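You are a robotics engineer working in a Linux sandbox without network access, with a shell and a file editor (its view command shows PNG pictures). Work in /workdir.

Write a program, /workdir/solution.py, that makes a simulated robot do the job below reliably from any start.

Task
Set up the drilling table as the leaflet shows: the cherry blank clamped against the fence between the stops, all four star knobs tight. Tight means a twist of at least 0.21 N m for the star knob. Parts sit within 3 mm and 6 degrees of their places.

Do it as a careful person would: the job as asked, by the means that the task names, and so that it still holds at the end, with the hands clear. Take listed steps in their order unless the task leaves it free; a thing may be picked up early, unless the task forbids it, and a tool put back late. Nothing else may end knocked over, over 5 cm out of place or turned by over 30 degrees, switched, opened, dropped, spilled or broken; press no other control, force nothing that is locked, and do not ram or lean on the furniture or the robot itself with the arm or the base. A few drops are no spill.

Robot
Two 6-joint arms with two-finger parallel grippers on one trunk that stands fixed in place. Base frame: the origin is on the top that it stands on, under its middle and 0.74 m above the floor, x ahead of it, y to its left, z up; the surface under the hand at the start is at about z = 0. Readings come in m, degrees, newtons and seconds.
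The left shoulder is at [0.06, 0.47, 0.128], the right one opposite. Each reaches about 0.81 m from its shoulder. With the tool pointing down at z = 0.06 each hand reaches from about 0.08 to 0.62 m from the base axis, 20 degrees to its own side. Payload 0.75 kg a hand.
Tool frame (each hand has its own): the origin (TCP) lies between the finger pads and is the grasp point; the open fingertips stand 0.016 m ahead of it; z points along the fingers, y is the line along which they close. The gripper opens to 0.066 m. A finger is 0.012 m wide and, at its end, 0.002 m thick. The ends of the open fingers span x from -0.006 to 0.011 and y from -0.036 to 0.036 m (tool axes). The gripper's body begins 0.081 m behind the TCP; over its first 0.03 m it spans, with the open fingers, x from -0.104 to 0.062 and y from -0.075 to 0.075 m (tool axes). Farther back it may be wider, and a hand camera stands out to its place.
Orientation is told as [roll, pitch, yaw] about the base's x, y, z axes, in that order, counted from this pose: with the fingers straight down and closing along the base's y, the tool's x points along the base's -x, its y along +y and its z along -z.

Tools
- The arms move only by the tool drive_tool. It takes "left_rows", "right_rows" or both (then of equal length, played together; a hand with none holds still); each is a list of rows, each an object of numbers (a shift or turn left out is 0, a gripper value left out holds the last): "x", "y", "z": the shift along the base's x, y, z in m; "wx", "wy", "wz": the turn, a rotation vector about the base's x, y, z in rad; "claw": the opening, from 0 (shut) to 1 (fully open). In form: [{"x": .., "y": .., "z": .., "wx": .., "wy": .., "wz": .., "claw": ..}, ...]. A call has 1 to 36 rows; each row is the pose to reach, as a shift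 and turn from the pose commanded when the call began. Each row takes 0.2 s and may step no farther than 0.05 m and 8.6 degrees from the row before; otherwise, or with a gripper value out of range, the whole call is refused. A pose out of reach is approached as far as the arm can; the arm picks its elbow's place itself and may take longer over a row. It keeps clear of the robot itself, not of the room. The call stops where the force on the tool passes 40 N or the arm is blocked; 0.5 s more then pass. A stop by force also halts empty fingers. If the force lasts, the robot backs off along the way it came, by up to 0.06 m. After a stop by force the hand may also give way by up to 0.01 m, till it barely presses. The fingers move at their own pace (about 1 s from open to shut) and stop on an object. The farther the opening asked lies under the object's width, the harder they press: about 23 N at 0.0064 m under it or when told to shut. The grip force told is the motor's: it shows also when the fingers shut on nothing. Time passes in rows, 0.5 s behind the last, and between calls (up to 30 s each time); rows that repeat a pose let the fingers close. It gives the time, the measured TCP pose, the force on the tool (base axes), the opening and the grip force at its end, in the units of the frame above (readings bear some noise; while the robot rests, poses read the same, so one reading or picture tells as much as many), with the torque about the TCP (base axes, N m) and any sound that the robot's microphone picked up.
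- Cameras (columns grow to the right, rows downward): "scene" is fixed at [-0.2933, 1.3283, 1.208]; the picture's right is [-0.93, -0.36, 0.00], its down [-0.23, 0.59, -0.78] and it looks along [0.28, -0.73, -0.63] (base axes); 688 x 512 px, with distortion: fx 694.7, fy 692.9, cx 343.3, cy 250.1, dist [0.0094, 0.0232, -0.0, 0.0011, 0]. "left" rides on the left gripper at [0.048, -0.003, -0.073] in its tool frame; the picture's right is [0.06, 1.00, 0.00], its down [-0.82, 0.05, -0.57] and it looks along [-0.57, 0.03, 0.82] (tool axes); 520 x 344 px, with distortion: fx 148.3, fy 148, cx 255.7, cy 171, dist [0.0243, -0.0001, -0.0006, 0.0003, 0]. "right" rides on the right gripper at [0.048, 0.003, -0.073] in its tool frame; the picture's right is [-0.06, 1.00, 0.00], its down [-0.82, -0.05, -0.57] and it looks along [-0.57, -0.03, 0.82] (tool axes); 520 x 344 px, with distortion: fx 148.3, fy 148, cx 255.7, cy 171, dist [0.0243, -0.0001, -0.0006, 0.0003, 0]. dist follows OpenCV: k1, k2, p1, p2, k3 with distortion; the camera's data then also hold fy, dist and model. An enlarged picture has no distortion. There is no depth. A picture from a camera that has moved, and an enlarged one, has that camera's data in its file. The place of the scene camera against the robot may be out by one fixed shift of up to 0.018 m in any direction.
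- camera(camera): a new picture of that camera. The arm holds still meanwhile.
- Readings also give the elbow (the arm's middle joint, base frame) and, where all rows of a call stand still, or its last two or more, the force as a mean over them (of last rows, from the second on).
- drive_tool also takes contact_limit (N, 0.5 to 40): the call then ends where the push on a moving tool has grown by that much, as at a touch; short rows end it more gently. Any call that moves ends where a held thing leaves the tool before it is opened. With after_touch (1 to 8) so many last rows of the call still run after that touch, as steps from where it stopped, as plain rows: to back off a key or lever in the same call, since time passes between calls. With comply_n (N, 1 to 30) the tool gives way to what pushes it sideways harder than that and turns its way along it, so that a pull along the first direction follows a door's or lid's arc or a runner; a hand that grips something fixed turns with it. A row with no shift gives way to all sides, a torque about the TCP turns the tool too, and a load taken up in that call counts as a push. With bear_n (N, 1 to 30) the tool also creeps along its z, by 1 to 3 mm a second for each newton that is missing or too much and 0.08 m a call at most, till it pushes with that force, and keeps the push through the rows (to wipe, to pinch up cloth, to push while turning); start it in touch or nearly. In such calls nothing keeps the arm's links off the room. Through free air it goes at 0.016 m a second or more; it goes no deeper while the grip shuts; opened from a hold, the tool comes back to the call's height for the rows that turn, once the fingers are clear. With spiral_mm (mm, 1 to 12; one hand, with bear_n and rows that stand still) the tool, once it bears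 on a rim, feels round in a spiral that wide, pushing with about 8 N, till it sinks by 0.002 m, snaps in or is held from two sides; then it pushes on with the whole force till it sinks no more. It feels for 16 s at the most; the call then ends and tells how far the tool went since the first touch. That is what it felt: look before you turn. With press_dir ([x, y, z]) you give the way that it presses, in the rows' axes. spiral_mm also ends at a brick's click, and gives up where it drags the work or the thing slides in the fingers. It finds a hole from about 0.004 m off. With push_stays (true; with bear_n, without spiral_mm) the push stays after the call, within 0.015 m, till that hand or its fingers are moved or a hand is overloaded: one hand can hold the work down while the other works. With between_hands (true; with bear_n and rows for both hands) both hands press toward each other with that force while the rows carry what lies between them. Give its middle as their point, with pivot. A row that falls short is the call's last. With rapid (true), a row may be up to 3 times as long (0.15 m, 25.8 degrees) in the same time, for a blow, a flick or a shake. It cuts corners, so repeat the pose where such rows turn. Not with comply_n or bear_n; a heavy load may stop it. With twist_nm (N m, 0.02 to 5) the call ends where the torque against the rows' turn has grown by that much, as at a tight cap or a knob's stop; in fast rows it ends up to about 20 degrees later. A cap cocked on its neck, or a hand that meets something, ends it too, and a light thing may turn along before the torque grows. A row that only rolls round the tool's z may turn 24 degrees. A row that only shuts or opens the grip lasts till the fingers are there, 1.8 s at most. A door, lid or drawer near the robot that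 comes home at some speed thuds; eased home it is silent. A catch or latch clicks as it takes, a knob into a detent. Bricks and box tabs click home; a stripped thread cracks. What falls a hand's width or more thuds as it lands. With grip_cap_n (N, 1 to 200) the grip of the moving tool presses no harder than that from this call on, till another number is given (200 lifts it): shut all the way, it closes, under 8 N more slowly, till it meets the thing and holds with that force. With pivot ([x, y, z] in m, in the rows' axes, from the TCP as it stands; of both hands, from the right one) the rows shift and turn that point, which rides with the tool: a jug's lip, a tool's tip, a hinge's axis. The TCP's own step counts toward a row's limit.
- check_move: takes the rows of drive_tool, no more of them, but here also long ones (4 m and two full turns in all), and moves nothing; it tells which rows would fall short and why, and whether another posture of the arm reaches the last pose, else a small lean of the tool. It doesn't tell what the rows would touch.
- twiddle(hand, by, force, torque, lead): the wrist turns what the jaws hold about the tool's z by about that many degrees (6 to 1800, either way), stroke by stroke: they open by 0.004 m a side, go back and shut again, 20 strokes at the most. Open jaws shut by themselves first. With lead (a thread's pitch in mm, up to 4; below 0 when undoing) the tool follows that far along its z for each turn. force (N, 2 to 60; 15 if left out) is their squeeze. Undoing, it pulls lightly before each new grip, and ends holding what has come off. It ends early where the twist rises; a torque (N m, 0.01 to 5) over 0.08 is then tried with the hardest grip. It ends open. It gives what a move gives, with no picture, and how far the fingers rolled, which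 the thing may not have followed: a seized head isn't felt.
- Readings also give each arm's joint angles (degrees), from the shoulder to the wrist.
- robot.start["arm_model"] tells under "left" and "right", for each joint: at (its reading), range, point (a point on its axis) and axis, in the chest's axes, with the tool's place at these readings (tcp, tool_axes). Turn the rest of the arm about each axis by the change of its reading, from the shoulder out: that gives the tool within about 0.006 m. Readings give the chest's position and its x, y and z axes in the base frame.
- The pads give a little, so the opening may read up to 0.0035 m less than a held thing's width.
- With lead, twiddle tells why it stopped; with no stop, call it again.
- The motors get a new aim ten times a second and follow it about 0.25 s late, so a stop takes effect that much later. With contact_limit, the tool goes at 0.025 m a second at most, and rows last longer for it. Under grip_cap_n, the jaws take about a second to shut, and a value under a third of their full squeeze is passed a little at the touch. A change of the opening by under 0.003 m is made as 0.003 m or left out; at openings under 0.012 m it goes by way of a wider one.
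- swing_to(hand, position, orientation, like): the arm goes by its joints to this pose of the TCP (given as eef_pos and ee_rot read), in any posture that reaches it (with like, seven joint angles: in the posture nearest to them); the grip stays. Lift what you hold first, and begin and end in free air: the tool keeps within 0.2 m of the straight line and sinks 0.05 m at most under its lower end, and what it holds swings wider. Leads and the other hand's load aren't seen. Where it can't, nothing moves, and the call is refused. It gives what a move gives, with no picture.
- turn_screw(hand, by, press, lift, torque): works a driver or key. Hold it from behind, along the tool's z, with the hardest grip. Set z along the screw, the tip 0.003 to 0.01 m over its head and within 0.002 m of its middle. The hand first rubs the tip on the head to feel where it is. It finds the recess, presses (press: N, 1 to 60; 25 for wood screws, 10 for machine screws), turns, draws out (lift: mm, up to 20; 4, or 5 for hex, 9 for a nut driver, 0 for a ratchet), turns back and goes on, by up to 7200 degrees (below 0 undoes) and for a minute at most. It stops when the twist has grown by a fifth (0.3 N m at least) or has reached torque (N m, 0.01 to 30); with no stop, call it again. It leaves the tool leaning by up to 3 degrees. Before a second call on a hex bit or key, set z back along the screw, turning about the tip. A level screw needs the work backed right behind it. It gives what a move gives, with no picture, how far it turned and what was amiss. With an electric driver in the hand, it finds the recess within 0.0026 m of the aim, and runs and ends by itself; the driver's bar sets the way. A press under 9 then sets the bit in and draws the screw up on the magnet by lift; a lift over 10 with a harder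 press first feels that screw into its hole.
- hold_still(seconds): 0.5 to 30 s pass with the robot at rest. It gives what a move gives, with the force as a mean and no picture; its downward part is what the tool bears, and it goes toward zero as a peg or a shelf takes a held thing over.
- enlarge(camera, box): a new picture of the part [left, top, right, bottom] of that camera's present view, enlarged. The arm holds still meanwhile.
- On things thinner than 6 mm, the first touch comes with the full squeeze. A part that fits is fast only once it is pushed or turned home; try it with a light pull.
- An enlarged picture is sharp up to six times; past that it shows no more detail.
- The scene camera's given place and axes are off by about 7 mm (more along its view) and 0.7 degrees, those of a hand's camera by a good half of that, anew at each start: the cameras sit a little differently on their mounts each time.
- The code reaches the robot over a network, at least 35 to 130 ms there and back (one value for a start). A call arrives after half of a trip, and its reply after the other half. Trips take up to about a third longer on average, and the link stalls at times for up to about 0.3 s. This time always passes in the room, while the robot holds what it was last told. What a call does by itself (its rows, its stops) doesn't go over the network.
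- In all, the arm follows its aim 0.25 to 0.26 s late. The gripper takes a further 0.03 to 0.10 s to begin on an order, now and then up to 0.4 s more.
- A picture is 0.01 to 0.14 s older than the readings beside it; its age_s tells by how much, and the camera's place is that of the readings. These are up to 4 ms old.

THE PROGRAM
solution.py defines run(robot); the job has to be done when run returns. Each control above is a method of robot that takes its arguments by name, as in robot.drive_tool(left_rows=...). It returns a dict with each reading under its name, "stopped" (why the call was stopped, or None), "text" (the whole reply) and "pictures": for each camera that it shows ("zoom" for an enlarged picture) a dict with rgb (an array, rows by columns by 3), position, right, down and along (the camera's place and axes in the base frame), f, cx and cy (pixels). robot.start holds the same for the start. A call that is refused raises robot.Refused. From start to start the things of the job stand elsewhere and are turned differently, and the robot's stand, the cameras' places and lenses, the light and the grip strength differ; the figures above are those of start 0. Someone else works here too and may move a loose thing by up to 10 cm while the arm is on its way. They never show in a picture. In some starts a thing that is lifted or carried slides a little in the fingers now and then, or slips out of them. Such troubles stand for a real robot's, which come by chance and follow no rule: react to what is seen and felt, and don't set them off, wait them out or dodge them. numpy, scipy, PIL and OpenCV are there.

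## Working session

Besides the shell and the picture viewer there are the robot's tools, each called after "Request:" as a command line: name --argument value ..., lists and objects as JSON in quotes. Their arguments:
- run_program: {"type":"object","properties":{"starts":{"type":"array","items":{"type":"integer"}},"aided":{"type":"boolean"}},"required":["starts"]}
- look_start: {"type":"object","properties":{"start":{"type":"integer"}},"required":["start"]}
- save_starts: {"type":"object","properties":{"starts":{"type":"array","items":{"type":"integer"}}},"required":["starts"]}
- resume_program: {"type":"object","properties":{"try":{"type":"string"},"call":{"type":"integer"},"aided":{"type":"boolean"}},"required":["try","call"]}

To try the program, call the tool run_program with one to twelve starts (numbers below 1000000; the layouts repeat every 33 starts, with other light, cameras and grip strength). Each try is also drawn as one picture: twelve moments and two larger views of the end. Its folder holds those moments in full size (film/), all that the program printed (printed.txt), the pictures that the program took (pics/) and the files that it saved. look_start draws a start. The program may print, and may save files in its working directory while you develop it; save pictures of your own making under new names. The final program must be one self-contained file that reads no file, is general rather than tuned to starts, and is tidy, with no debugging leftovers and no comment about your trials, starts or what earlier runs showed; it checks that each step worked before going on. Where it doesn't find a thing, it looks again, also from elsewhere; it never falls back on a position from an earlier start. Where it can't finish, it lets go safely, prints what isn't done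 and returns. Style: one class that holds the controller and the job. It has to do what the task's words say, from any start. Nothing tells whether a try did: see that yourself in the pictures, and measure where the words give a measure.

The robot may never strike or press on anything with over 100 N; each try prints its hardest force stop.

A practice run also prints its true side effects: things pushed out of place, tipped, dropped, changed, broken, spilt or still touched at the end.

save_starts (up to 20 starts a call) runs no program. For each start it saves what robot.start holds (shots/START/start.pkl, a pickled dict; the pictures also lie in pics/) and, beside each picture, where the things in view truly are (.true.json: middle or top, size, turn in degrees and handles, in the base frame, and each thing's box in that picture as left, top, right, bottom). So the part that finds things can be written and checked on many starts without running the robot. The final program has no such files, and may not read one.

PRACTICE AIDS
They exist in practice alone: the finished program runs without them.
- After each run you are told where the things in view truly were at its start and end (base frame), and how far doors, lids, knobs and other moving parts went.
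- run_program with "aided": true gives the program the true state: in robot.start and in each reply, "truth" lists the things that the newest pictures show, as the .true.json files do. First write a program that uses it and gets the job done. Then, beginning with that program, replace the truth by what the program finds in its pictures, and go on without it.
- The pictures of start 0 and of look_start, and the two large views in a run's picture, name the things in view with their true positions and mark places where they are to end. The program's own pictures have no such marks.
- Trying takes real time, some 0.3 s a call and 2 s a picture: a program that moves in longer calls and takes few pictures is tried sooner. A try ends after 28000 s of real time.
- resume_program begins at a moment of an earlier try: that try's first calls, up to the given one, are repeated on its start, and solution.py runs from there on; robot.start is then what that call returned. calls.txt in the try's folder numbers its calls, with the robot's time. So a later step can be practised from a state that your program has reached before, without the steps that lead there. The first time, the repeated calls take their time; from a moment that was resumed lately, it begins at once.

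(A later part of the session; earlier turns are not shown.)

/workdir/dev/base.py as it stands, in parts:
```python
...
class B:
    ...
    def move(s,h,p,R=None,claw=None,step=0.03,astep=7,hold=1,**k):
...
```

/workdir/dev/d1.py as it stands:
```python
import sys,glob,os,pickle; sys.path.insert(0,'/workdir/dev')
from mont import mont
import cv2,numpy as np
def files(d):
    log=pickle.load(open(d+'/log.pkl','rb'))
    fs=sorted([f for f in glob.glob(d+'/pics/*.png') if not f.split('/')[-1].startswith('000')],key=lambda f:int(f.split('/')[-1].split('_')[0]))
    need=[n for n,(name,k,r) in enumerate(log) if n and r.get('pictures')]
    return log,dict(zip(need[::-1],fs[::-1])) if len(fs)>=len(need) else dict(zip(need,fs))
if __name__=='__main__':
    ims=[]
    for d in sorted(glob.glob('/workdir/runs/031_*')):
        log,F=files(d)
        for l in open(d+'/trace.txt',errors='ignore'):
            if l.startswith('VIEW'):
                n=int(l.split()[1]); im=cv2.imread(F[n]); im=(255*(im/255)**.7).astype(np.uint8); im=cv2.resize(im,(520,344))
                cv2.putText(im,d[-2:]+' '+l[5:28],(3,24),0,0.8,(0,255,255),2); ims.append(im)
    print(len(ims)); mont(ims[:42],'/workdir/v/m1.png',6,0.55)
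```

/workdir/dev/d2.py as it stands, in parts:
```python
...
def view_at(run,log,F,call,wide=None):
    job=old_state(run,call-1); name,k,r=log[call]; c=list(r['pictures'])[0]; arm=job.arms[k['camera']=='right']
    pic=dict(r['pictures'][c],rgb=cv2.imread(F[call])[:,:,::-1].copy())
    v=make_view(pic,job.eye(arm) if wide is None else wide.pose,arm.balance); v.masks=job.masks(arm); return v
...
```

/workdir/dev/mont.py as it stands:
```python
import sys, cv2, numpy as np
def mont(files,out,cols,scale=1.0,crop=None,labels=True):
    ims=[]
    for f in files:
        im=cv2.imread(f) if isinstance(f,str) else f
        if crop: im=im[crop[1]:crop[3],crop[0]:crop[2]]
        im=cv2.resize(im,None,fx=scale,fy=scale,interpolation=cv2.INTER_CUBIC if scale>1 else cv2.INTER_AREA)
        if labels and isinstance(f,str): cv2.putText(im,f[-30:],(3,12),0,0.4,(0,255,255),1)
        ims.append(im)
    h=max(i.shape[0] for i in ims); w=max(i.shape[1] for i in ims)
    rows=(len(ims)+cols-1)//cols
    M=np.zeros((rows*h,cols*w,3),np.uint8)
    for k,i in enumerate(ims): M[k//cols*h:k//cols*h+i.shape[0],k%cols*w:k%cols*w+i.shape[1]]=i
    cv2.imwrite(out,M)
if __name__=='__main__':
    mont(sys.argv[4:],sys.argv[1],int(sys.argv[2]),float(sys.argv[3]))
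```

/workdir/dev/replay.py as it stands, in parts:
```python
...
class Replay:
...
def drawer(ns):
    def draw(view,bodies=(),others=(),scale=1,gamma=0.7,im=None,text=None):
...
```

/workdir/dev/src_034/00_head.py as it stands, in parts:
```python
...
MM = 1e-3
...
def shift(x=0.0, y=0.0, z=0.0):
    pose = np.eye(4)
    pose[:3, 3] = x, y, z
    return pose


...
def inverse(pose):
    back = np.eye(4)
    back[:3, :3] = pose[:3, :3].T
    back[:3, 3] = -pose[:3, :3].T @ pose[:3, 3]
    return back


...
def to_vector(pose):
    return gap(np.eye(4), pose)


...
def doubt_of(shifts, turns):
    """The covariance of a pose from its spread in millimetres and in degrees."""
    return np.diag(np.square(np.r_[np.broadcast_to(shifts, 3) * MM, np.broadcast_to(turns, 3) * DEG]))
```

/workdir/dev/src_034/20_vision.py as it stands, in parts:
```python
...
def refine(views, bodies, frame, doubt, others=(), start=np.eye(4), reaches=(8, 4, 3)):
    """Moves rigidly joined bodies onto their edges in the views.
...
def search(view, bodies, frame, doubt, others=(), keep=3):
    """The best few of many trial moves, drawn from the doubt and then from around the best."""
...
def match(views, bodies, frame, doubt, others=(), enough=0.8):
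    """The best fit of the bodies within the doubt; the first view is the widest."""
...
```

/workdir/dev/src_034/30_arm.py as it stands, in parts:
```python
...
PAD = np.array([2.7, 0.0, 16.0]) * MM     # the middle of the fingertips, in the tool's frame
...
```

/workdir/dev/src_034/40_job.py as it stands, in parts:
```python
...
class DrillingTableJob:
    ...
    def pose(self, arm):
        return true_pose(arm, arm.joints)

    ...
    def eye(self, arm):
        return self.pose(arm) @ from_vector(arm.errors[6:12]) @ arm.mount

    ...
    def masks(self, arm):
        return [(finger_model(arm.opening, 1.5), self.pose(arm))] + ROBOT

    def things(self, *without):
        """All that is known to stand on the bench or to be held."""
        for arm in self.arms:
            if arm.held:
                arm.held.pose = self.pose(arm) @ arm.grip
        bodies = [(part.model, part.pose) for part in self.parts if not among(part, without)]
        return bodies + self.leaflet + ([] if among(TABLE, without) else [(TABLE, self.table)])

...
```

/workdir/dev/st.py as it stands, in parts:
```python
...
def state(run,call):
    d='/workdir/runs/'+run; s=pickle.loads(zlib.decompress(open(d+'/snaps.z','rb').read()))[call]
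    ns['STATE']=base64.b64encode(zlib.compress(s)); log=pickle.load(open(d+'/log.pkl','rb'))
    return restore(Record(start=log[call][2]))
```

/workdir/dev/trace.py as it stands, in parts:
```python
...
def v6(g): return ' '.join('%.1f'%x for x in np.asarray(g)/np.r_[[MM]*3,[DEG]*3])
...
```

View /workdir/v/m1.png

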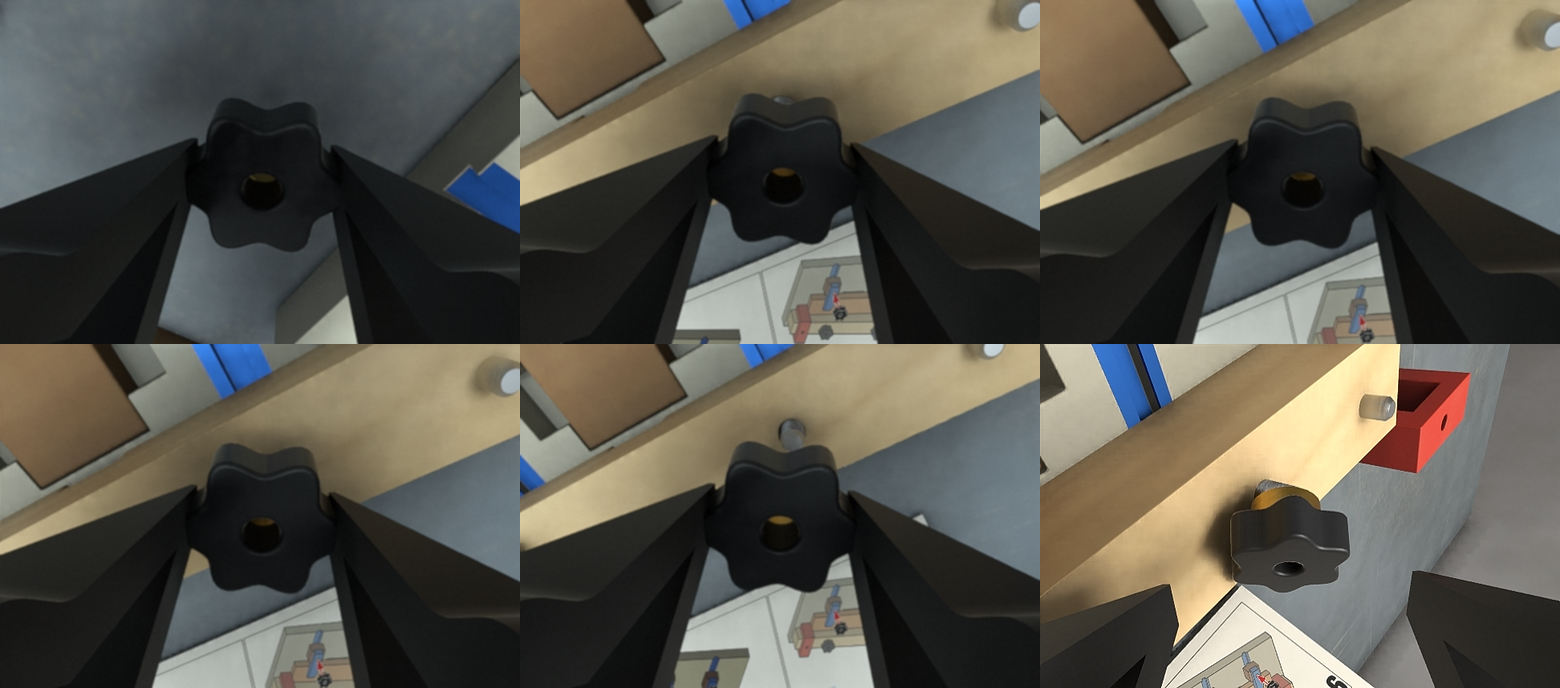

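```bash
cd /workdir && cat src/20_vision.py && cat dev/st.py dev/g8.py
```

```text
# ---------------------------------------------------------------- matching models to pictures

CHANNELS = np.array([[1 / 3, 1 / 3, 1 / 3], [0.7, 0.0, -0.7], [0.4, -0.8, 0.4]], np.float32)


def make_view(picture, pose, balance=1.0):
    """A picture without distortion, as brightness and two colour channels, with its camera's pose."""
    rgb, f = np.ascontiguousarray(picture["rgb"]), picture["f"]
    centre, valid = np.array([picture["cx"], picture["cy"]], float), np.ones(rgb.shape[:2], np.uint8)
    if "dist" in picture:
        lens = np.array([[f, 0, centre[0]], [0, picture["fy"], centre[1]], [0, 0, 1]])
        ideal = np.array([[f, 0, centre[0]], [0, f, centre[1]], [0, 0, 1]])
        maps = cv2.initUndistortRectifyMap(lens, np.asarray(picture["dist"], float), None, ideal,
                                           rgb.shape[1::-1], cv2.CV_32FC1)
        rgb = cv2.remap(rgb, *maps, cv2.INTER_CUBIC, borderMode=cv2.BORDER_REPLICATE)
        valid = cv2.remap(valid, *maps, cv2.INTER_NEAREST)
    rgb = (rgb * balance).astype(np.float32)
    return Record(rgb=rgb, image=rgb @ CHANNELS.T, f=f, centre=centre, size=np.array(rgb.shape[1::-1]),
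                  valid=cv2.erode(valid, np.ones((9, 9), np.uint8), borderValue=0) > 0, pose=pose,
                  reach=9.0, masks=[])


def project(view, points):
    """Pixels and depths of points."""
    local = carry(inverse(view.pose), points)
    depth = np.maximum(local[..., 2], 5 * MM)
    return view.f * local[..., :2] / depth[..., None] + view.centre, local[..., 2]


def rays(view, pixels):
    local = np.concatenate([(pixels - view.centre) / view.f, np.ones_like(pixels[..., :1])], -1)
    return unit(local @ view.pose[:3, :3].T)


def inside(view, pixels):
    index = np.clip(pixels, 0, view.size - 1).astype(int)
    return view.valid[index[..., 1], index[..., 0]]


def sample(image, pixels):
    """Interpolated values at a rows x columns x 2 array of pixels."""
    return cv2.remap(image, pixels.astype(np.float32), None, cv2.INTER_LINEAR, borderMode=cv2.BORDER_REPLICATE)


def cast(bodies, origin, directions):
    """What rays meet first: distance, expected colour, doubt in its brightness, and which body."""
    count = len(directions)
    distance, owner = np.full(count, np.inf), np.full(count, -1)
    colour, doubt = np.tile(np.array(BENCH[:3], float), (count, 1)), np.full(count, BENCH[3])
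    normal = np.tile(Z, (count, 1))
    for number, (model, pose) in enumerate(bodies):
        start, ways = carry(inverse(pose), origin), directions @ pose[:3, :3]
        offset = model.middle - start
        if not np.any(offset @ offset - (ways @ offset) ** 2 < model.radius ** 2):
            continue
        for piece in model.solids:
            offset = piece.middle - start
            near = np.flatnonzero(offset @ offset - (ways @ offset) ** 2 < piece.radius ** 2)
            if not len(near):
                continue
            rate = ways[near] @ piece.planes[:, :3].T
            reach = -(piece.planes[:, :3] @ start + piece.planes[:, 3]) / np.where(rate == 0, 1e-12, rate)
            entries = np.where(rate < 0, reach, -np.inf)
            entry = entries.max(1)
            hit = (entry < np.where(rate >= 0, reach, np.inf).min(1)) & (entry > 0) & (entry < distance[near])
            near = near[hit]
            distance[near], owner[near] = entry[hit], number
            colour[near], doubt[near] = piece.colour[:3], piece.colour[3]
            normal[near] = piece.planes[entries[hit].argmax(1), :3] @ pose[:3, :3].T
    upward = np.clip(normal[:, 2], 0, 1)
    return Record(distance=distance, owner=owner, normal=normal, doubt=doubt + 0.3 * (1 - upward),
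                  colour=colour * (0.45 + 0.55 * upward)[:, None])


def clearance(points, bodies):
    """How far the nearest of these points lies from the bodies, up to 3 cm; below zero inside one."""
    least = 30 * MM
    for model, pose in bodies:
        local = carry(inverse(pose), points)
        if np.linalg.norm(local - model.middle, axis=1).min() < model.radius + least:
            for piece in model.solids:
                least = min(least, (local @ piece.planes[:, :3].T + piece.planes[:, 3]).max(1).min())
    return least


def tint(colour):
    """Colour without brightness."""
    channels = (np.asarray(colour, float) + 6) @ CHANNELS.T
    return channels[..., 1:] / channels[..., :1]


def visible_edges(view, bodies, others=(), spacing=4.0):
    """The edge points of bodies that the view shows, with the contrast to expect across each."""
    eye = view.pose[:3, 3]
    points, tangents, steps = [], [], []
    for model, pose in bodies:
        own, along = model.points, model.tangents
        local = carry(inverse(pose), eye)
        for x, y, radius, low, high in model.rods:
            side = unit(np.cross(Z, local - (x, y, 0))) * radius
            line = np.array([[x, y, z] for z in np.arange(low + EDGE_STEP / 2, high - 2 * MM, EDGE_STEP)])
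            own = np.vstack([own, line + side, line - side])
            along = np.vstack([along, np.tile(Z, (2 * len(line), 1))])
        points.append(carry(pose, own))
        tangents.append(along @ pose[:3, :3].T)
        steps.append(np.arange(len(own)))
    points, tangents, steps = np.vstack(points), np.vstack(tangents), np.concatenate(steps)
    pixels, depth = project(view, points)
    run = project(view, points + EDGE_STEP * tangents)[0] - pixels
    length = np.maximum(np.linalg.norm(run, axis=1), 1e-6)
    keep = (depth > 0.02) & inside(view, pixels) & (steps * 0.618034 % 1 < length / spacing)
    points, pixels, run = points[keep], pixels[keep], unit(run[keep])
    normals = np.c_[-run[:, 1], run[:, 0]]
    everything = list(bodies) + list(others) + view.masks
    reach = np.linalg.norm(points - eye, axis=1)
    seen = cast(everything, eye, unit(points - eye)).distance > reach - 0.8 * MM
    points, pixels, normals = points[seen], pixels[seen], normals[seen]
    ahead, behind = (cast(everything, eye, rays(view, pixels + side * normals)) for side in (1.5, -1.5))
    change = (ahead.colour - behind.colour) @ CHANNELS.T
    hue = tint(ahead.colour) - tint(behind.colour)
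    ratio = np.abs(np.log(ahead.colour.mean(1) / behind.colour.mean(1)))
    sure = ratio > np.hypot(ahead.doubt, behind.doubt)
    coloured = np.linalg.norm(hue, axis=1) > 0.22
    contrast = np.where(coloured[:, None], np.c_[np.zeros(len(hue)), unit(hue)], X)
    contrast = unit(np.where(sure[:, None], unit(change) + 0.7 * coloured[:, None] * contrast, contrast))
    real = (ratio > 0.02) | coloured | (np.sum(ahead.normal * behind.normal, 1) < 0.95)
    real &= np.maximum(ahead.doubt, behind.doubt) < MASK[3]
    return Record(points=points[real], pixels=pixels[real], normals=normals[real], contrast=contrast[real],
                  signed=(sure | coloured)[real])


def pixel_rates(view, points, normals, frame):
    """How fast edge points cross their edges in the picture as the frame shifts and turns."""
    local = carry(inverse(view.pose), points)
    across = np.c_[normals, -np.sum(normals * local[:, :2], 1) / local[:, 2]] * (view.f / local[:, 2:])
    across = across @ view.pose[:3, :3].T @ frame[:3, :3]
    return np.c_[across, np.cross(carry(inverse(frame), points), across)]


def edge_peaks(view, edges, reach):
    """Places and strengths (0 to 1) of the contrast steps on a line across each edge point."""
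    offsets = np.arange(-reach - 2, reach + 3.0)
    lines = edges.pixels[:, None] + offsets[:, None] * edges.normals[:, None]
    along = (edges.normals[:, ::-1] * (1, -1))[:, None]
    profile = sum(sample(view.image, lines + side * along) for side in (-2, -1, 0, 1, 2)) / 5
    slope = np.einsum("nkc,nc->nk", gaussian_filter1d(profile, 0.9, axis=1, order=1), edges.contrast)
    slope = np.where(edges.signed[:, None], slope, np.abs(slope))
    before, here, after = slope[:, :-2], slope[:, 1:-1], slope[:, 2:]
    peak = (here > before) & (here >= after) & (here > 1.0)
    places = offsets[1:-1] + np.where(peak, 0.5 * (before - after) / np.minimum(before - 2 * here + after, -1e-6), 0)
    return places, np.where(peak, here ** 2 / (here ** 2 + 3.0 ** 2), 0.0)


def refine(views, bodies, frame, doubt, others=(), start=np.eye(4), reaches=(8, 4, 3)):
    """Moves rigidly joined bodies onto their edges in the views.

    doubt is the covariance of their place, along and about the axes of frame. The result holds the
    move, the share of their edges that was found, and the doubt that remains.
    """
    total, prior = to_vector(inverse(frame) @ start @ frame), np.linalg.inv(doubt)
    result = Record(move=start, share=0.0, count=0, doubt=doubt)
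    for reach in reaches:
        found = []
        for view in views:
            edges = visible_edges(view, [(model, result.move @ pose) for model, pose in bodies], others)
            if len(edges.points) >= 8:
                found.append((pixel_rates(view, edges.points, edges.normals, result.move @ frame),
                              *edge_peaks(view, edges, reach)))
        if not found:
            return Record(move=start, share=0.0, count=0, doubt=doubt)
        rates, places, strengths = map(np.concatenate, zip(*found))
        rows, step = np.arange(len(places)), np.zeros(6)
        noise = 0.5 ** 2 * max(len(rows) / 25, 1)
        for width in np.geomspace(reach / 1.5, 0.8, 8):
            votes = strengths * np.exp(-0.5 * ((places - (rates @ step)[:, None]) / width) ** 2)
            best = votes.argmax(1)
            weights = votes[rows, best] / noise
            information = rates.T @ (weights[:, None] * rates) + prior
            step = np.linalg.solve(information, rates.T @ (weights * places[rows, best]) - prior @ total)
        total = to_vector(from_vector(total) @ from_vector(step))
        result = Record(move=frame @ from_vector(total) @ inverse(frame), share=float(votes[rows, best].mean()),
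                        count=len(rows), doubt=np.linalg.inv(information))
    return result


def edge_scores(view, edges, pixels, blur):
    """How well the edges, drawn at each of many sets of pixels, lie on contrast in the view."""
    smooth = cv2.GaussianBlur(view.image, (0, 0), blur)
    gradients = [cv2.Sobel(smooth, cv2.CV_32F, *way, scale=blur / 8) for way in ((1, 0), (0, 1))]
    across, down = (np.einsum("hnc,nc->hn", sample(gradient, pixels), edges.contrast) for gradient in gradients)
    slope = across * edges.normals[:, 0] + down * edges.normals[:, 1]
    stray = np.abs(across * edges.normals[:, 1] - down * edges.normals[:, 0])
    slope = np.maximum(np.where(edges.signed, slope, np.abs(slope)) - stray, 0)
    return np.mean(inside(view, pixels) * slope ** 2 / (slope ** 2 + 4.0 ** 2), 1)


def search(view, bodies, frame, doubt, others=(), keep=3):
    """The best few of many trial moves, drawn from the doubt and then from around the best."""
    edges = visible_edges(view, bodies, others)
    if len(edges.points) < 12:
        return []
    chosen = slice(None, None, len(edges.points) // 140 + 1)
    edges = Record(**{name: value[chosen] for name, value in vars(edges).items()})
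    local = carry(inverse(frame), edges.points)
    spread = np.random.default_rng(0).standard_normal((1500, 6)) @ np.linalg.cholesky(doubt).T
    steps = 1.2 * spread
    for blur, narrowing in ((4.0, 0.35), (2.0, 0.0)):
        points = local @ Rotation.from_rotvec(steps[:, 3:]).as_matrix().transpose(0, 2, 1) + steps[:, None, :3]
        pixels = project(view, carry(frame, points))[0]
        scores, found = edge_scores(view, edges, pixels, blur), []
        while len(found) < (2 * keep if narrowing else keep) and (not found or scores.max() > 0):
            found.append(scores.argmax())
            scores[np.linalg.norm(pixels - pixels[found[-1]], axis=2).mean(1) < 1.5 * blur] = 0
        steps = np.resize(steps[found], spread.shape) + narrowing * spread
    return [frame @ from_vector(step) @ inverse(frame) for step in steps[:len(found)]]


def match(views, bodies, frame, doubt, others=(), enough=0.8):
    """The best fit of the bodies within the doubt; the first view is the widest."""
    def merit(other):
        step = to_vector(inverse(frame) @ other.move @ frame)
        return other.share * min(other.count / max(fit.count, 30), 1) - 0.008 * step @ np.linalg.solve(doubt, step)

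    fit = refine(views[:1], bodies, frame, doubt, others)
    if fit.share < enough:
        fit = max([fit] + [refine(views[:1], bodies, frame, doubt, others, start, (5, 3))
                           for start in search(views[0], bodies, frame, doubt, others)], key=merit)
    return refine(views, bodies, frame, doubt, others, fit.move) if len(views) > 1 else fit
import sys,glob,pickle,os,zlib,base64
os.chdir('/tmp')
ns={'__name__':'x'}; exec(compile(''.join(open(f).read() for f in sorted(glob.glob('/workdir/src/*.py'))+['/workdir/dev/harness.py','/workdir/dev/trace.py']),'src','exec'),ns); globals().update({k:v for k,v in ns.items() if k!='__name__'})
np.set_printoptions(linewidth=200,suppress=True,precision=2)
def state(run,call):
    d='/workdir/runs/'+run; s=pickle.loads(zlib.decompress(open(d+'/snaps.z','rb').read()))[call]
    ns['STATE']=base64.b64encode(zlib.compress(s)); log=pickle.load(open(d+'/log.pkl','rb'))
    return restore(Record(start=log[call][2]))
# overlay of the fence and table after a look
import sys; sys.path.insert(0,'/workdir/dev')
from d2 import *
ims=[]; draw=drawer(ns)
for spec in sys.argv[1:]:
    run,call=spec.split(':'); call=int(call)
    log,F=files('/workdir/runs/'+run)
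    wide=view_at(run,log,F,call); close=view_at(run,log,F,call+1,wide)
    job=state(run,call+1); arm=job.arms[log[call][1]['camera']=='right']; part=[p for p in job.parts if p.model is FENCE][0]
    for v in (wide,close):
        v.pose=job.eye(arm); v.masks=job.masks(arm); others=job.things(part)
        im=draw(v,[(FENCE,part.pose)],others,text=spec[4:]); ims.append(draw(v,[(TABLE,job.table)],job.things(TABLE),im=im))
mont(ims,'/workdir/v/m1.png',2,1.3)
```

```bash
cd /workdir && cat dev/d2.py | head -60; grep -a -h -E "^ *m [0-9]+ star knob" runs/03[348]*/trace.txt | awk '{print $5,$6,$7,$8,$9,$10,$11,$12}' > /tmp/k.txt; python3 -c "
import numpy as np
a=np.loadtxt('/tmp/k.txt'); print(len(a)); print(np.percentile(a[:,0],[0,1,5,25,50,75,100])); b=a[np.abs(a[:,6])>6]; np.set_printoptions(suppress=True,linewidth=150); print(b)"
```

```text
# offline test of the recognition of toppled parts on the drop runs
import sys; sys.path.insert(0,'/workdir/dev')
from st import *
from d1 import files
from mont import mont
from replay import drawer
import time
NAMES={'maple fence':FENCE,'cherry rail blank':BLANK,'stop block':STOP,'hold-down arm':CLAMP,'backer insert':INSERT,'walnut riser':RISER,'star knob':KNOB}
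def old_state(run,call):
    job=state(run,call); job.upset=set(); return job
def view_at(run,log,F,call,wide=None):
    job=old_state(run,call-1); name,k,r=log[call]; c=list(r['pictures'])[0]; arm=job.arms[k['camera']=='right']
    pic=dict(r['pictures'][c],rgb=cv2.imread(F[call])[:,:,::-1].copy())
    v=make_view(pic,job.eye(arm) if wide is None else wide.pose,arm.balance); v.masks=job.masks(arm); return v
def truth(log,n0):
    things={}
    for _,_,r in log[n0:]:
        tr=r.get('truth') or []
        for t in (tr if isinstance(tr,list) else [x for v in tr.values() for x in v]):
            if t['name'] in NAMES and not any(norm(np.subtract(t['centre'],c))<.004 for _,c in things): things[t['name'],tuple(t['centre'])]=t
    return list(things.values())
def load(run):
    d='/workdir/runs/'+run; log,F=files(d); L=open(d+'/trace.txt',errors='ignore').read().split('\n')
    n0,n1=[int(l.split()[1]) for l in L if l.startswith(('SURVEY','CLOSE'))]
    return log,F,n0,n1,[int(l.split()[1]) for l in L if l.startswith('VIEW')]
if __name__=='__main__':
  for run in sys.argv[1:]:
    log,F,n0,n1,closes=load(run)
    views=[view_at(run,log,F,n) for n in range(n0+1,n1+1) if log[n][0]=='camera']
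    job=old_state(run,n1); job.parts=[p for p in job.parts if p.fitted]; T_=truth(log,n0+2)
    for v in views: hide(v,v.masks+job.things())
    for model,number in KIT:
        if model is RACK: continue
        t=time.time(); S=job.sightings(views,model,model.lyings,number+4,[]); kept=[]
        for p in S:
            if all(norm((carry(p,model.middle)-carry(q,model.middle))[:2])>.02 for q in kept): kept.append(p)
        s=''
        for tt in T_:
            if NAMES[tt['name']] is model:
                ds=[norm((carry(p,model.middle)-tt['centre'])[:2]) for p in kept]; i=int(np.argmin(np.maximum(ds,.028))) if ds else -1
                s+=' [%d/%d '%(tt['tilt'],tt['centre'][2]*1000)+('#%d d%.0f tilt %.0f]'%(i,ds[i]/MM,lean(kept[i])/DEG) if ds and ds[i]<.03 else 'MISSED %s]'%tt['centre'])
        print(run[9:],model.name,len(kept),'%.0fs'%(time.time()-t),s,flush=True)
622
[0.37 0.4  0.48 0.57 0.62 0.67 0.74]
[[  0.4 157.    0.9  -0.    0.6  -0.1 -18.3   0.2]
 [  0.4 153.    0.    0.    1.6  -0.2 -23.9   0.3]]
```

```bash
cd /workdir && cat > dev/g9.py <<'EOF'
# in-hand fits of a held part at given calls
import sys; sys.path.insert(0,'/workdir/dev')
from d2 import *
ims=[]; draw=drawer(ns)
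for spec in sys.argv[1:]:
    run,call=spec.split(':'); call=int(call)
    log,F=files('/workdir/runs/'+run)
    wide=view_at(run,log,F,call); close=view_at(run,log,F,call+1,wide)
    job=state(run,call); arm=job.arms[log[call][1]['camera']=='right']; part=arm.held
    views=[wide,close]
    for v in views: v.pose=job.eye(arm); v.masks=job.masks(arm)
    tool=job.pose(arm); frame=tool@shift(*PAD-6*MM*Z); B=[(part.model,tool@arm.grip)]; O=job.things(part)
    doubt=doubt_of((3, 1, 3), (1.5, 6, 2))
    def show(n,f): print(spec,n,'%.2f'%f.share,f.count,v6(to_vector(inverse(frame)@f.move@frame)))
    f0=refine(views[:1],B,frame,doubt,O); show('wide from prior',f0); show('  both',refine(views,B,frame,doubt,O,f0.move))
    for s in search(wide,B,frame,doubt,O):
        f=refine(views[:1],B,frame,doubt,O,s,(5,3)); show('wide from search',f); show('  both',refine(views,B,frame,doubt,O,f.move))
    f1=refine(views,B,frame,doubt,O); show('both from prior',f1)
    f=match(views,B,frame,doubt,O,.65); show('match',f)
    for v in views:
        v.rgb=np.clip(255*(v.rgb/255)**0.5,0,255)
    ims+= [draw(wide,[(part.model,f.move@B[0][1])],O),draw(close,[(part.model,f.move@B[0][1])],O),draw(close,[(part.model,f1.move@B[0][1])],O)]
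mont(ims,'/workdir/v/m1.png',3,1.0)
EOF
python3 dev/g9.py 038_start132:412 038_start132:417
```

```text
038_start132:412 wide from prior 0.64 55 -0.5 -0.0 2.9 0.0 -3.3 -0.1
038_start132:412   both 0.59 197 -0.2 0.1 2.0 0.6 -2.3 -0.1
038_start132:412 wide from search 0.53 46 -0.1 -0.0 3.1 0.0 -18.7 0.1
038_start132:412   both 0.39 168 -0.0 0.1 2.6 0.2 -20.7 0.2
038_start132:412 wide from search 0.64 55 -0.5 -0.0 2.9 0.0 -3.4 -0.1
038_start132:412   both 0.59 197 -0.2 0.1 2.1 0.6 -2.3 -0.1
038_start132:412 wide from search 0.50 45 0.4 0.0 2.6 -0.2 -16.3 0.4
038_start132:412   both 0.40 167 -0.0 0.1 2.6 0.2 -20.7 0.2
038_start132:412 both from prior 0.60 196 -0.1 0.1 1.7 0.5 1.0 -0.1
038_start132:412 match 0.59 197 -0.2 0.1 2.1 0.6 -2.3 -0.1
038_start132:417 wide from prior 0.59 43 1.7 -0.1 0.2 -0.3 -12.9 0.2
038_start132:417   both 0.42 161 0.9 -0.0 0.7 -0.1 -18.4 0.2
038_start132:417 wide from search 0.57 44 1.9 -0.1 -0.1 -0.3 -12.2 0.3
038_start132:417   both 0.40 157 0.9 -0.0 0.6 -0.1 -18.3 0.2
038_start132:417 wide from search 0.60 46 0.9 -0.1 1.0 -0.3 -17.4 0.2
038_start132:417   both 0.40 157 0.9 -0.0 0.6 -0.1 -18.3 0.2
038_start132:417 wide from search 0.57 44 1.8 -0.1 0.0 -0.3 -12.0 0.3
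038_start132:417   both 0.40 157 0.9 -0.0 0.6 -0.1 -18.3 0.2
038_start132:417 both from prior 0.62 196 0.0 -0.0 -0.0 0.2 0.0 0.0
038_start132:417 match 0.42 161 0.9 -0.0 0.7 -0.1 -18.4 0.2
```

View /workdir/v/m1.png

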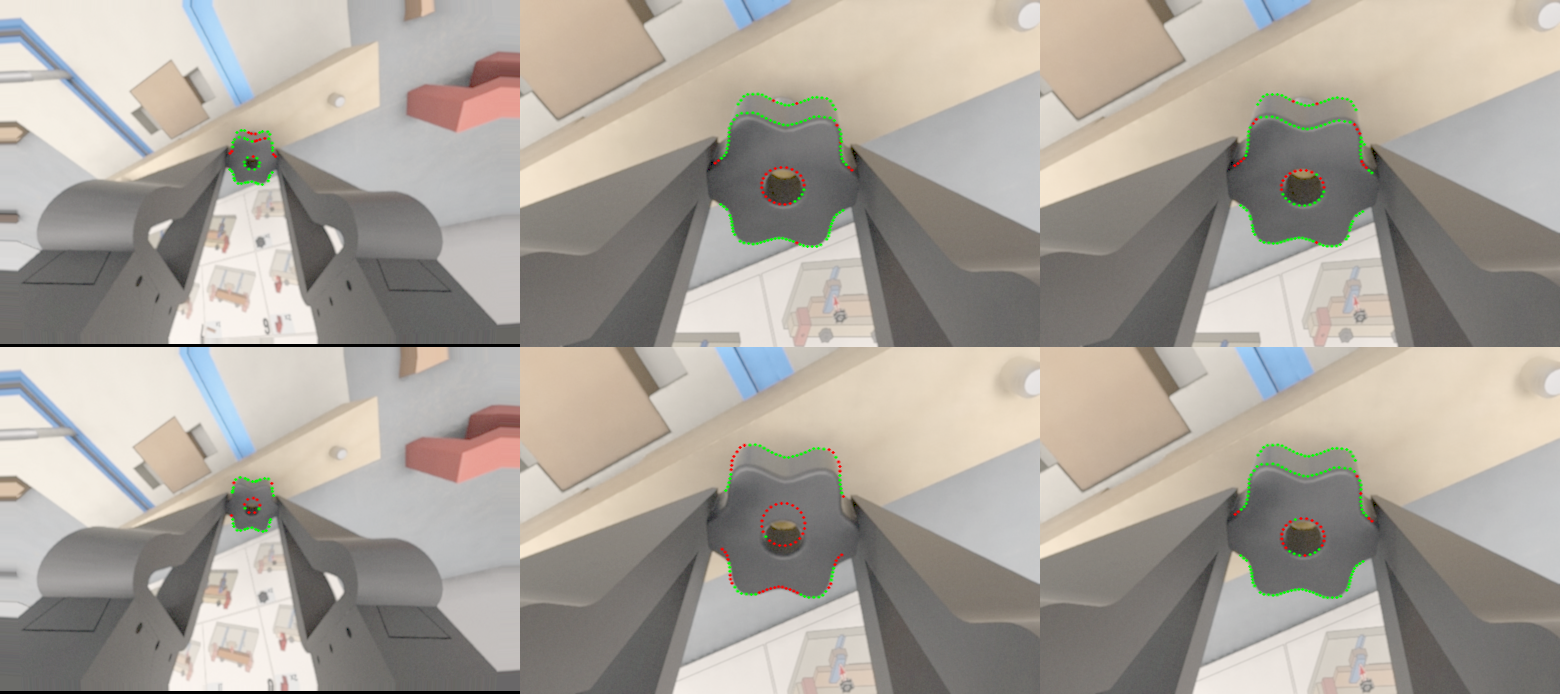

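```bash
cd /workdir && cat src/25_spot.py
```

```text
# ---------------------------------------------------------------- finding things on the bench

CELL = 2.5 * MM
GROUND = np.stack(np.mgrid[-0.22:0.8:CELL, -0.76:0.76:CELL, 0:1], -1)[:, :, 0]     # the bench, cell by cell


def covers(model, pose, places):
    """Which of these places lie under or over a level, oblong thing."""
    return np.all(np.abs(carry(inverse(pose), places)[..., :2]) < model.corners.max(0)[:2], -1)


def ground_with(bodies):
    """The places of the bench, raised to the tops of those bodies on which a part can lie."""
    tops = [covers(model, pose, GROUND) * (pose[2, 3] + model.top * MM) for model, pose in bodies
            if among(model, (TABLE, FENCE, BLANK)) and not toppled(pose)]
    return GROUND + np.max(tops, 0)[..., None] * Z


def hide(view, bodies):
    """Notes how far the view reaches before it meets these bodies."""
    pixels = np.stack(np.meshgrid(*(np.arange(2.0, side, 4) for side in view.size)), -1)
    reach = cast(bodies, view.pose[:3, 3], rays(view, pixels).reshape(-1, 3)).distance.reshape(pixels.shape[:2])
    view.reach = np.minimum(view.reach, reach.clip(0, 9)).astype(np.float32)


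def seen_from_above(view, places):
    """The colours of these places in the view, and how well it shows each of them (0 to 1)."""
    pixels, depth = project(view, places)
    offsets = view.pose[:3, 3] - places
    distance = np.linalg.norm(offsets, axis=2)
    free = sample(cv2.erode(view.reach, None), pixels / 4 - 0.5) > distance - 4 * MM
    steep = offsets[..., 2] / distance
    return sample(view.rgb, pixels), ((depth > 0) & inside(view, pixels) & free & (steep > 0.55)) * steep ** 12


def likeness(colour, colours):
    """How much each cell has this colour's hue, from 0 to 1. Brass may also glare white."""
    tints = (tint(colours) @ (1, 1j)) / (tint(colour[:3]) @ (1, 1j))
    leeway = np.interp(colours.max(2), (200, 245), (7 * DEG, 30 * DEG))
    like = np.exp(-0.5 * (np.angle(tints) / leeway) ** 2) * np.clip(np.abs(tints) * 3 - 0.7, 0, 1)
    return np.maximum(like, np.interp(colours.mean(2), (185, 220), (0, colour is BRASS)))


def knob_likeness(colours, upright):
    """A knob is nearly as grey as the bench: it is known by its dark hole, by its brass hub or by its shade."""
    light = np.log(np.maximum(colours.mean(2), 0) + 5)
    if upright > 0.9:
        return np.clip((cv2.erode(light, cv2.circle(np.zeros((9, 9), np.uint8), (4, 4), 4, 1)) - light) / 0.6, 0, 1)
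    shade = np.clip((cv2.morphologyEx(light, cv2.MORPH_CLOSE, np.ones((21, 21), np.uint8)) - light) / 0.5 - 0.4, 0, 1)
    return np.maximum(likeness(BRASS, colours), shade * (upright > -0.9))


def footprint(model, pose):
    """The cells that show the model's colour from above, and those of a band around them."""
    reach = int(model.radius / CELL) + 8
    free = np.ones((2 * reach + 1, 2 * reach + 1), np.uint8)
    for piece in model.solids:
        if piece.colour is model.colour:
            cells = np.round(carry(pose, piece.corners)[:, 1::-1] / CELL + reach).astype(np.int32)
            cv2.fillConvexPoly(free, cv2.convexHull(cells), 0)
    outside = cv2.distanceTransform(free, cv2.DIST_L2, 3) * CELL
    top = outside == 0
    if model is KNOB and abs(pose[2, 2]) > 0.9:
        top = np.hypot(*np.indices(free.shape) - reach) * CELL < (4 if pose[2, 2] > 0 else 10) * MM
    return [(mask / mask.sum()).astype(np.float32) for mask in (top, np.abs(outside - 8.5 * MM) < 5 * MM)]


def stands_free(model, pose, others):
    core = [model.middle + way * 8 * MM for way in (X, -X, Y, -Y)] + [model.solids[0].middle]
    return clearance(carry(pose, core), others) > 0


def spot(views, model, lying, ground, others, keep):
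    """Where patches of the model's colour and outline lie on free ground, as (score, pose) pairs."""
    upright = lying.pose[2, 2]
    like, weight = np.zeros((2, *ground.shape[:2]), np.float32)
    for view in views:
        middle = ((view.pose[:2, 3] - ground[0, 0, :2]) / CELL).astype(int)
        window = tuple(slice(max(cell - 150, 0), cell + 150) for cell in middle)
        colours, shown = seen_from_above(view, ground[window] + lying.top * MM * Z)
        if shown.any():
            agreement = knob_likeness(colours, upright) if model is KNOB else likeness(model.colour, colours)
            like[window] += shown * agreement
            weight[window] += shown
    layers = like / np.maximum(weight, 1e-9), (weight > 0).astype(np.float32)
    period = 2 * np.pi / (max(model.symmetry, 2) if abs(upright) > 0.9 else 1)
    yaws = [0.0] if model is KNOB else np.arange(0, period, min(15 * DEG, 12 * MM / model.radius))
    poses, scores = [turn(Z, yaw) @ lying.pose for yaw in yaws], []
    for pose in poses:
        on_top, top_shown, on_band, band_shown = (cv2.filter2D(layer, -1, cells, borderType=cv2.BORDER_CONSTANT)
                                                  for cells in footprint(model, pose) for layer in layers)
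        contrast = on_top / np.maximum(top_shown, 0.4) - on_band / np.maximum(band_shown, 0.4)
        scores.append(contrast * top_shown.clip(0) ** 0.5)
    scores, best = np.max(scores, 0), np.argmax(scores, 0)
    found = []
    while len(found) < keep and scores.max() > (0.12 if model is KNOB and upright > 0.9 else 0.3):
        cell = np.unravel_index(scores.argmax(), scores.shape)
        pose = shift(*ground[cell]) @ poses[best[cell]]
        free = stands_free(model, pose, others)
        if free:
            found.append((float(scores[cell]), pose))
        radius = max(25 * MM, 0.8 * model.radius) if free else 10 * MM
        scores[np.linalg.norm(ground - ground[cell], axis=2) < radius] = 0
    return found


def toppled(pose):
    return lean(pose) > 28 * DEG


def ways_to_lie(model, pose):
    """The poses that share this one's outline but differ in their edges."""
    middle = carry(pose, model.middle)
    if model is RISER and not toppled(pose):     # it may rest on its tongue alone, or on an edge as well
        upright = [flat(*middle[:2], heading(pose) + yaw, pose[2, 3]) for yaw in (0, np.pi / 2)]
        return [pose] + [each @ turn(X, tilt * DEG, model.middle) for each in upright for tilt in (0, -20, 20)]
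    step = 45 if model is KNOB else 90 if model is RISER else 180
    span = 180 if model.symmetry > 1 and abs(pose[2, 2]) > 0.9 else 360
    return [turn(Z, yaw * DEG, middle) @ pose for yaw in range(0, span, step)]


def identify(views, model, pose, doubt, others):
    """The way of lying that fits the views best, as a fit that also holds the pose."""
    fits = []
    for each in ways_to_lie(model, pose):
        fits.append(match(views, [(model, each)], shift(*carry(each, model.middle)), doubt, others))
        fits[-1].pose = fits[-1].move @ each
    return max(fits, key=lambda fit: fit.share)


def likeliest(view, model, fits, others):
    """Of the fits of a thing, the one that agrees best with the view in its edges and its colour."""
    hue = BRASS if model is KNOB else model.colour
    corners = np.clip(project(view, np.vstack([carry(fit.pose, model.corners) for fit in fits]))[0], 0, view.size - 1)
    pixels = np.stack(np.meshgrid(*np.linspace(corners.min(0), corners.max(0), 80).T), -1)
    seen, ways = likeness(hue, sample(view.rgb, pixels)), rays(view, pixels).reshape(-1, 3)
    drawn = [cast([(model, fit.pose)] + others + view.masks, view.pose[:3, 3], ways) for fit in fits]
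    area = max(np.median([np.sum(each.owner == 0) for each in drawn]), 1)
    misses = [np.abs(likeness(hue, each.colour.reshape(80, 80, 3)) - seen)[inside(view, pixels)].sum() / area
              for each in drawn]
    return max(zip(fits, misses), key=lambda pair: pair[0].share - pair[1] / 2)[0]


def best_views(views, model, pose):
    """The views in the order of how much they show of a thing, and from how near."""
    corners = carry(pose, model.corners[::len(model.corners) // 40 + 1])[None]
    corners[..., 2] = corners[..., 2].max()
    return sorted(views, key=lambda view: -np.mean(seen_from_above(view, corners)[1] ** 0.1))
```

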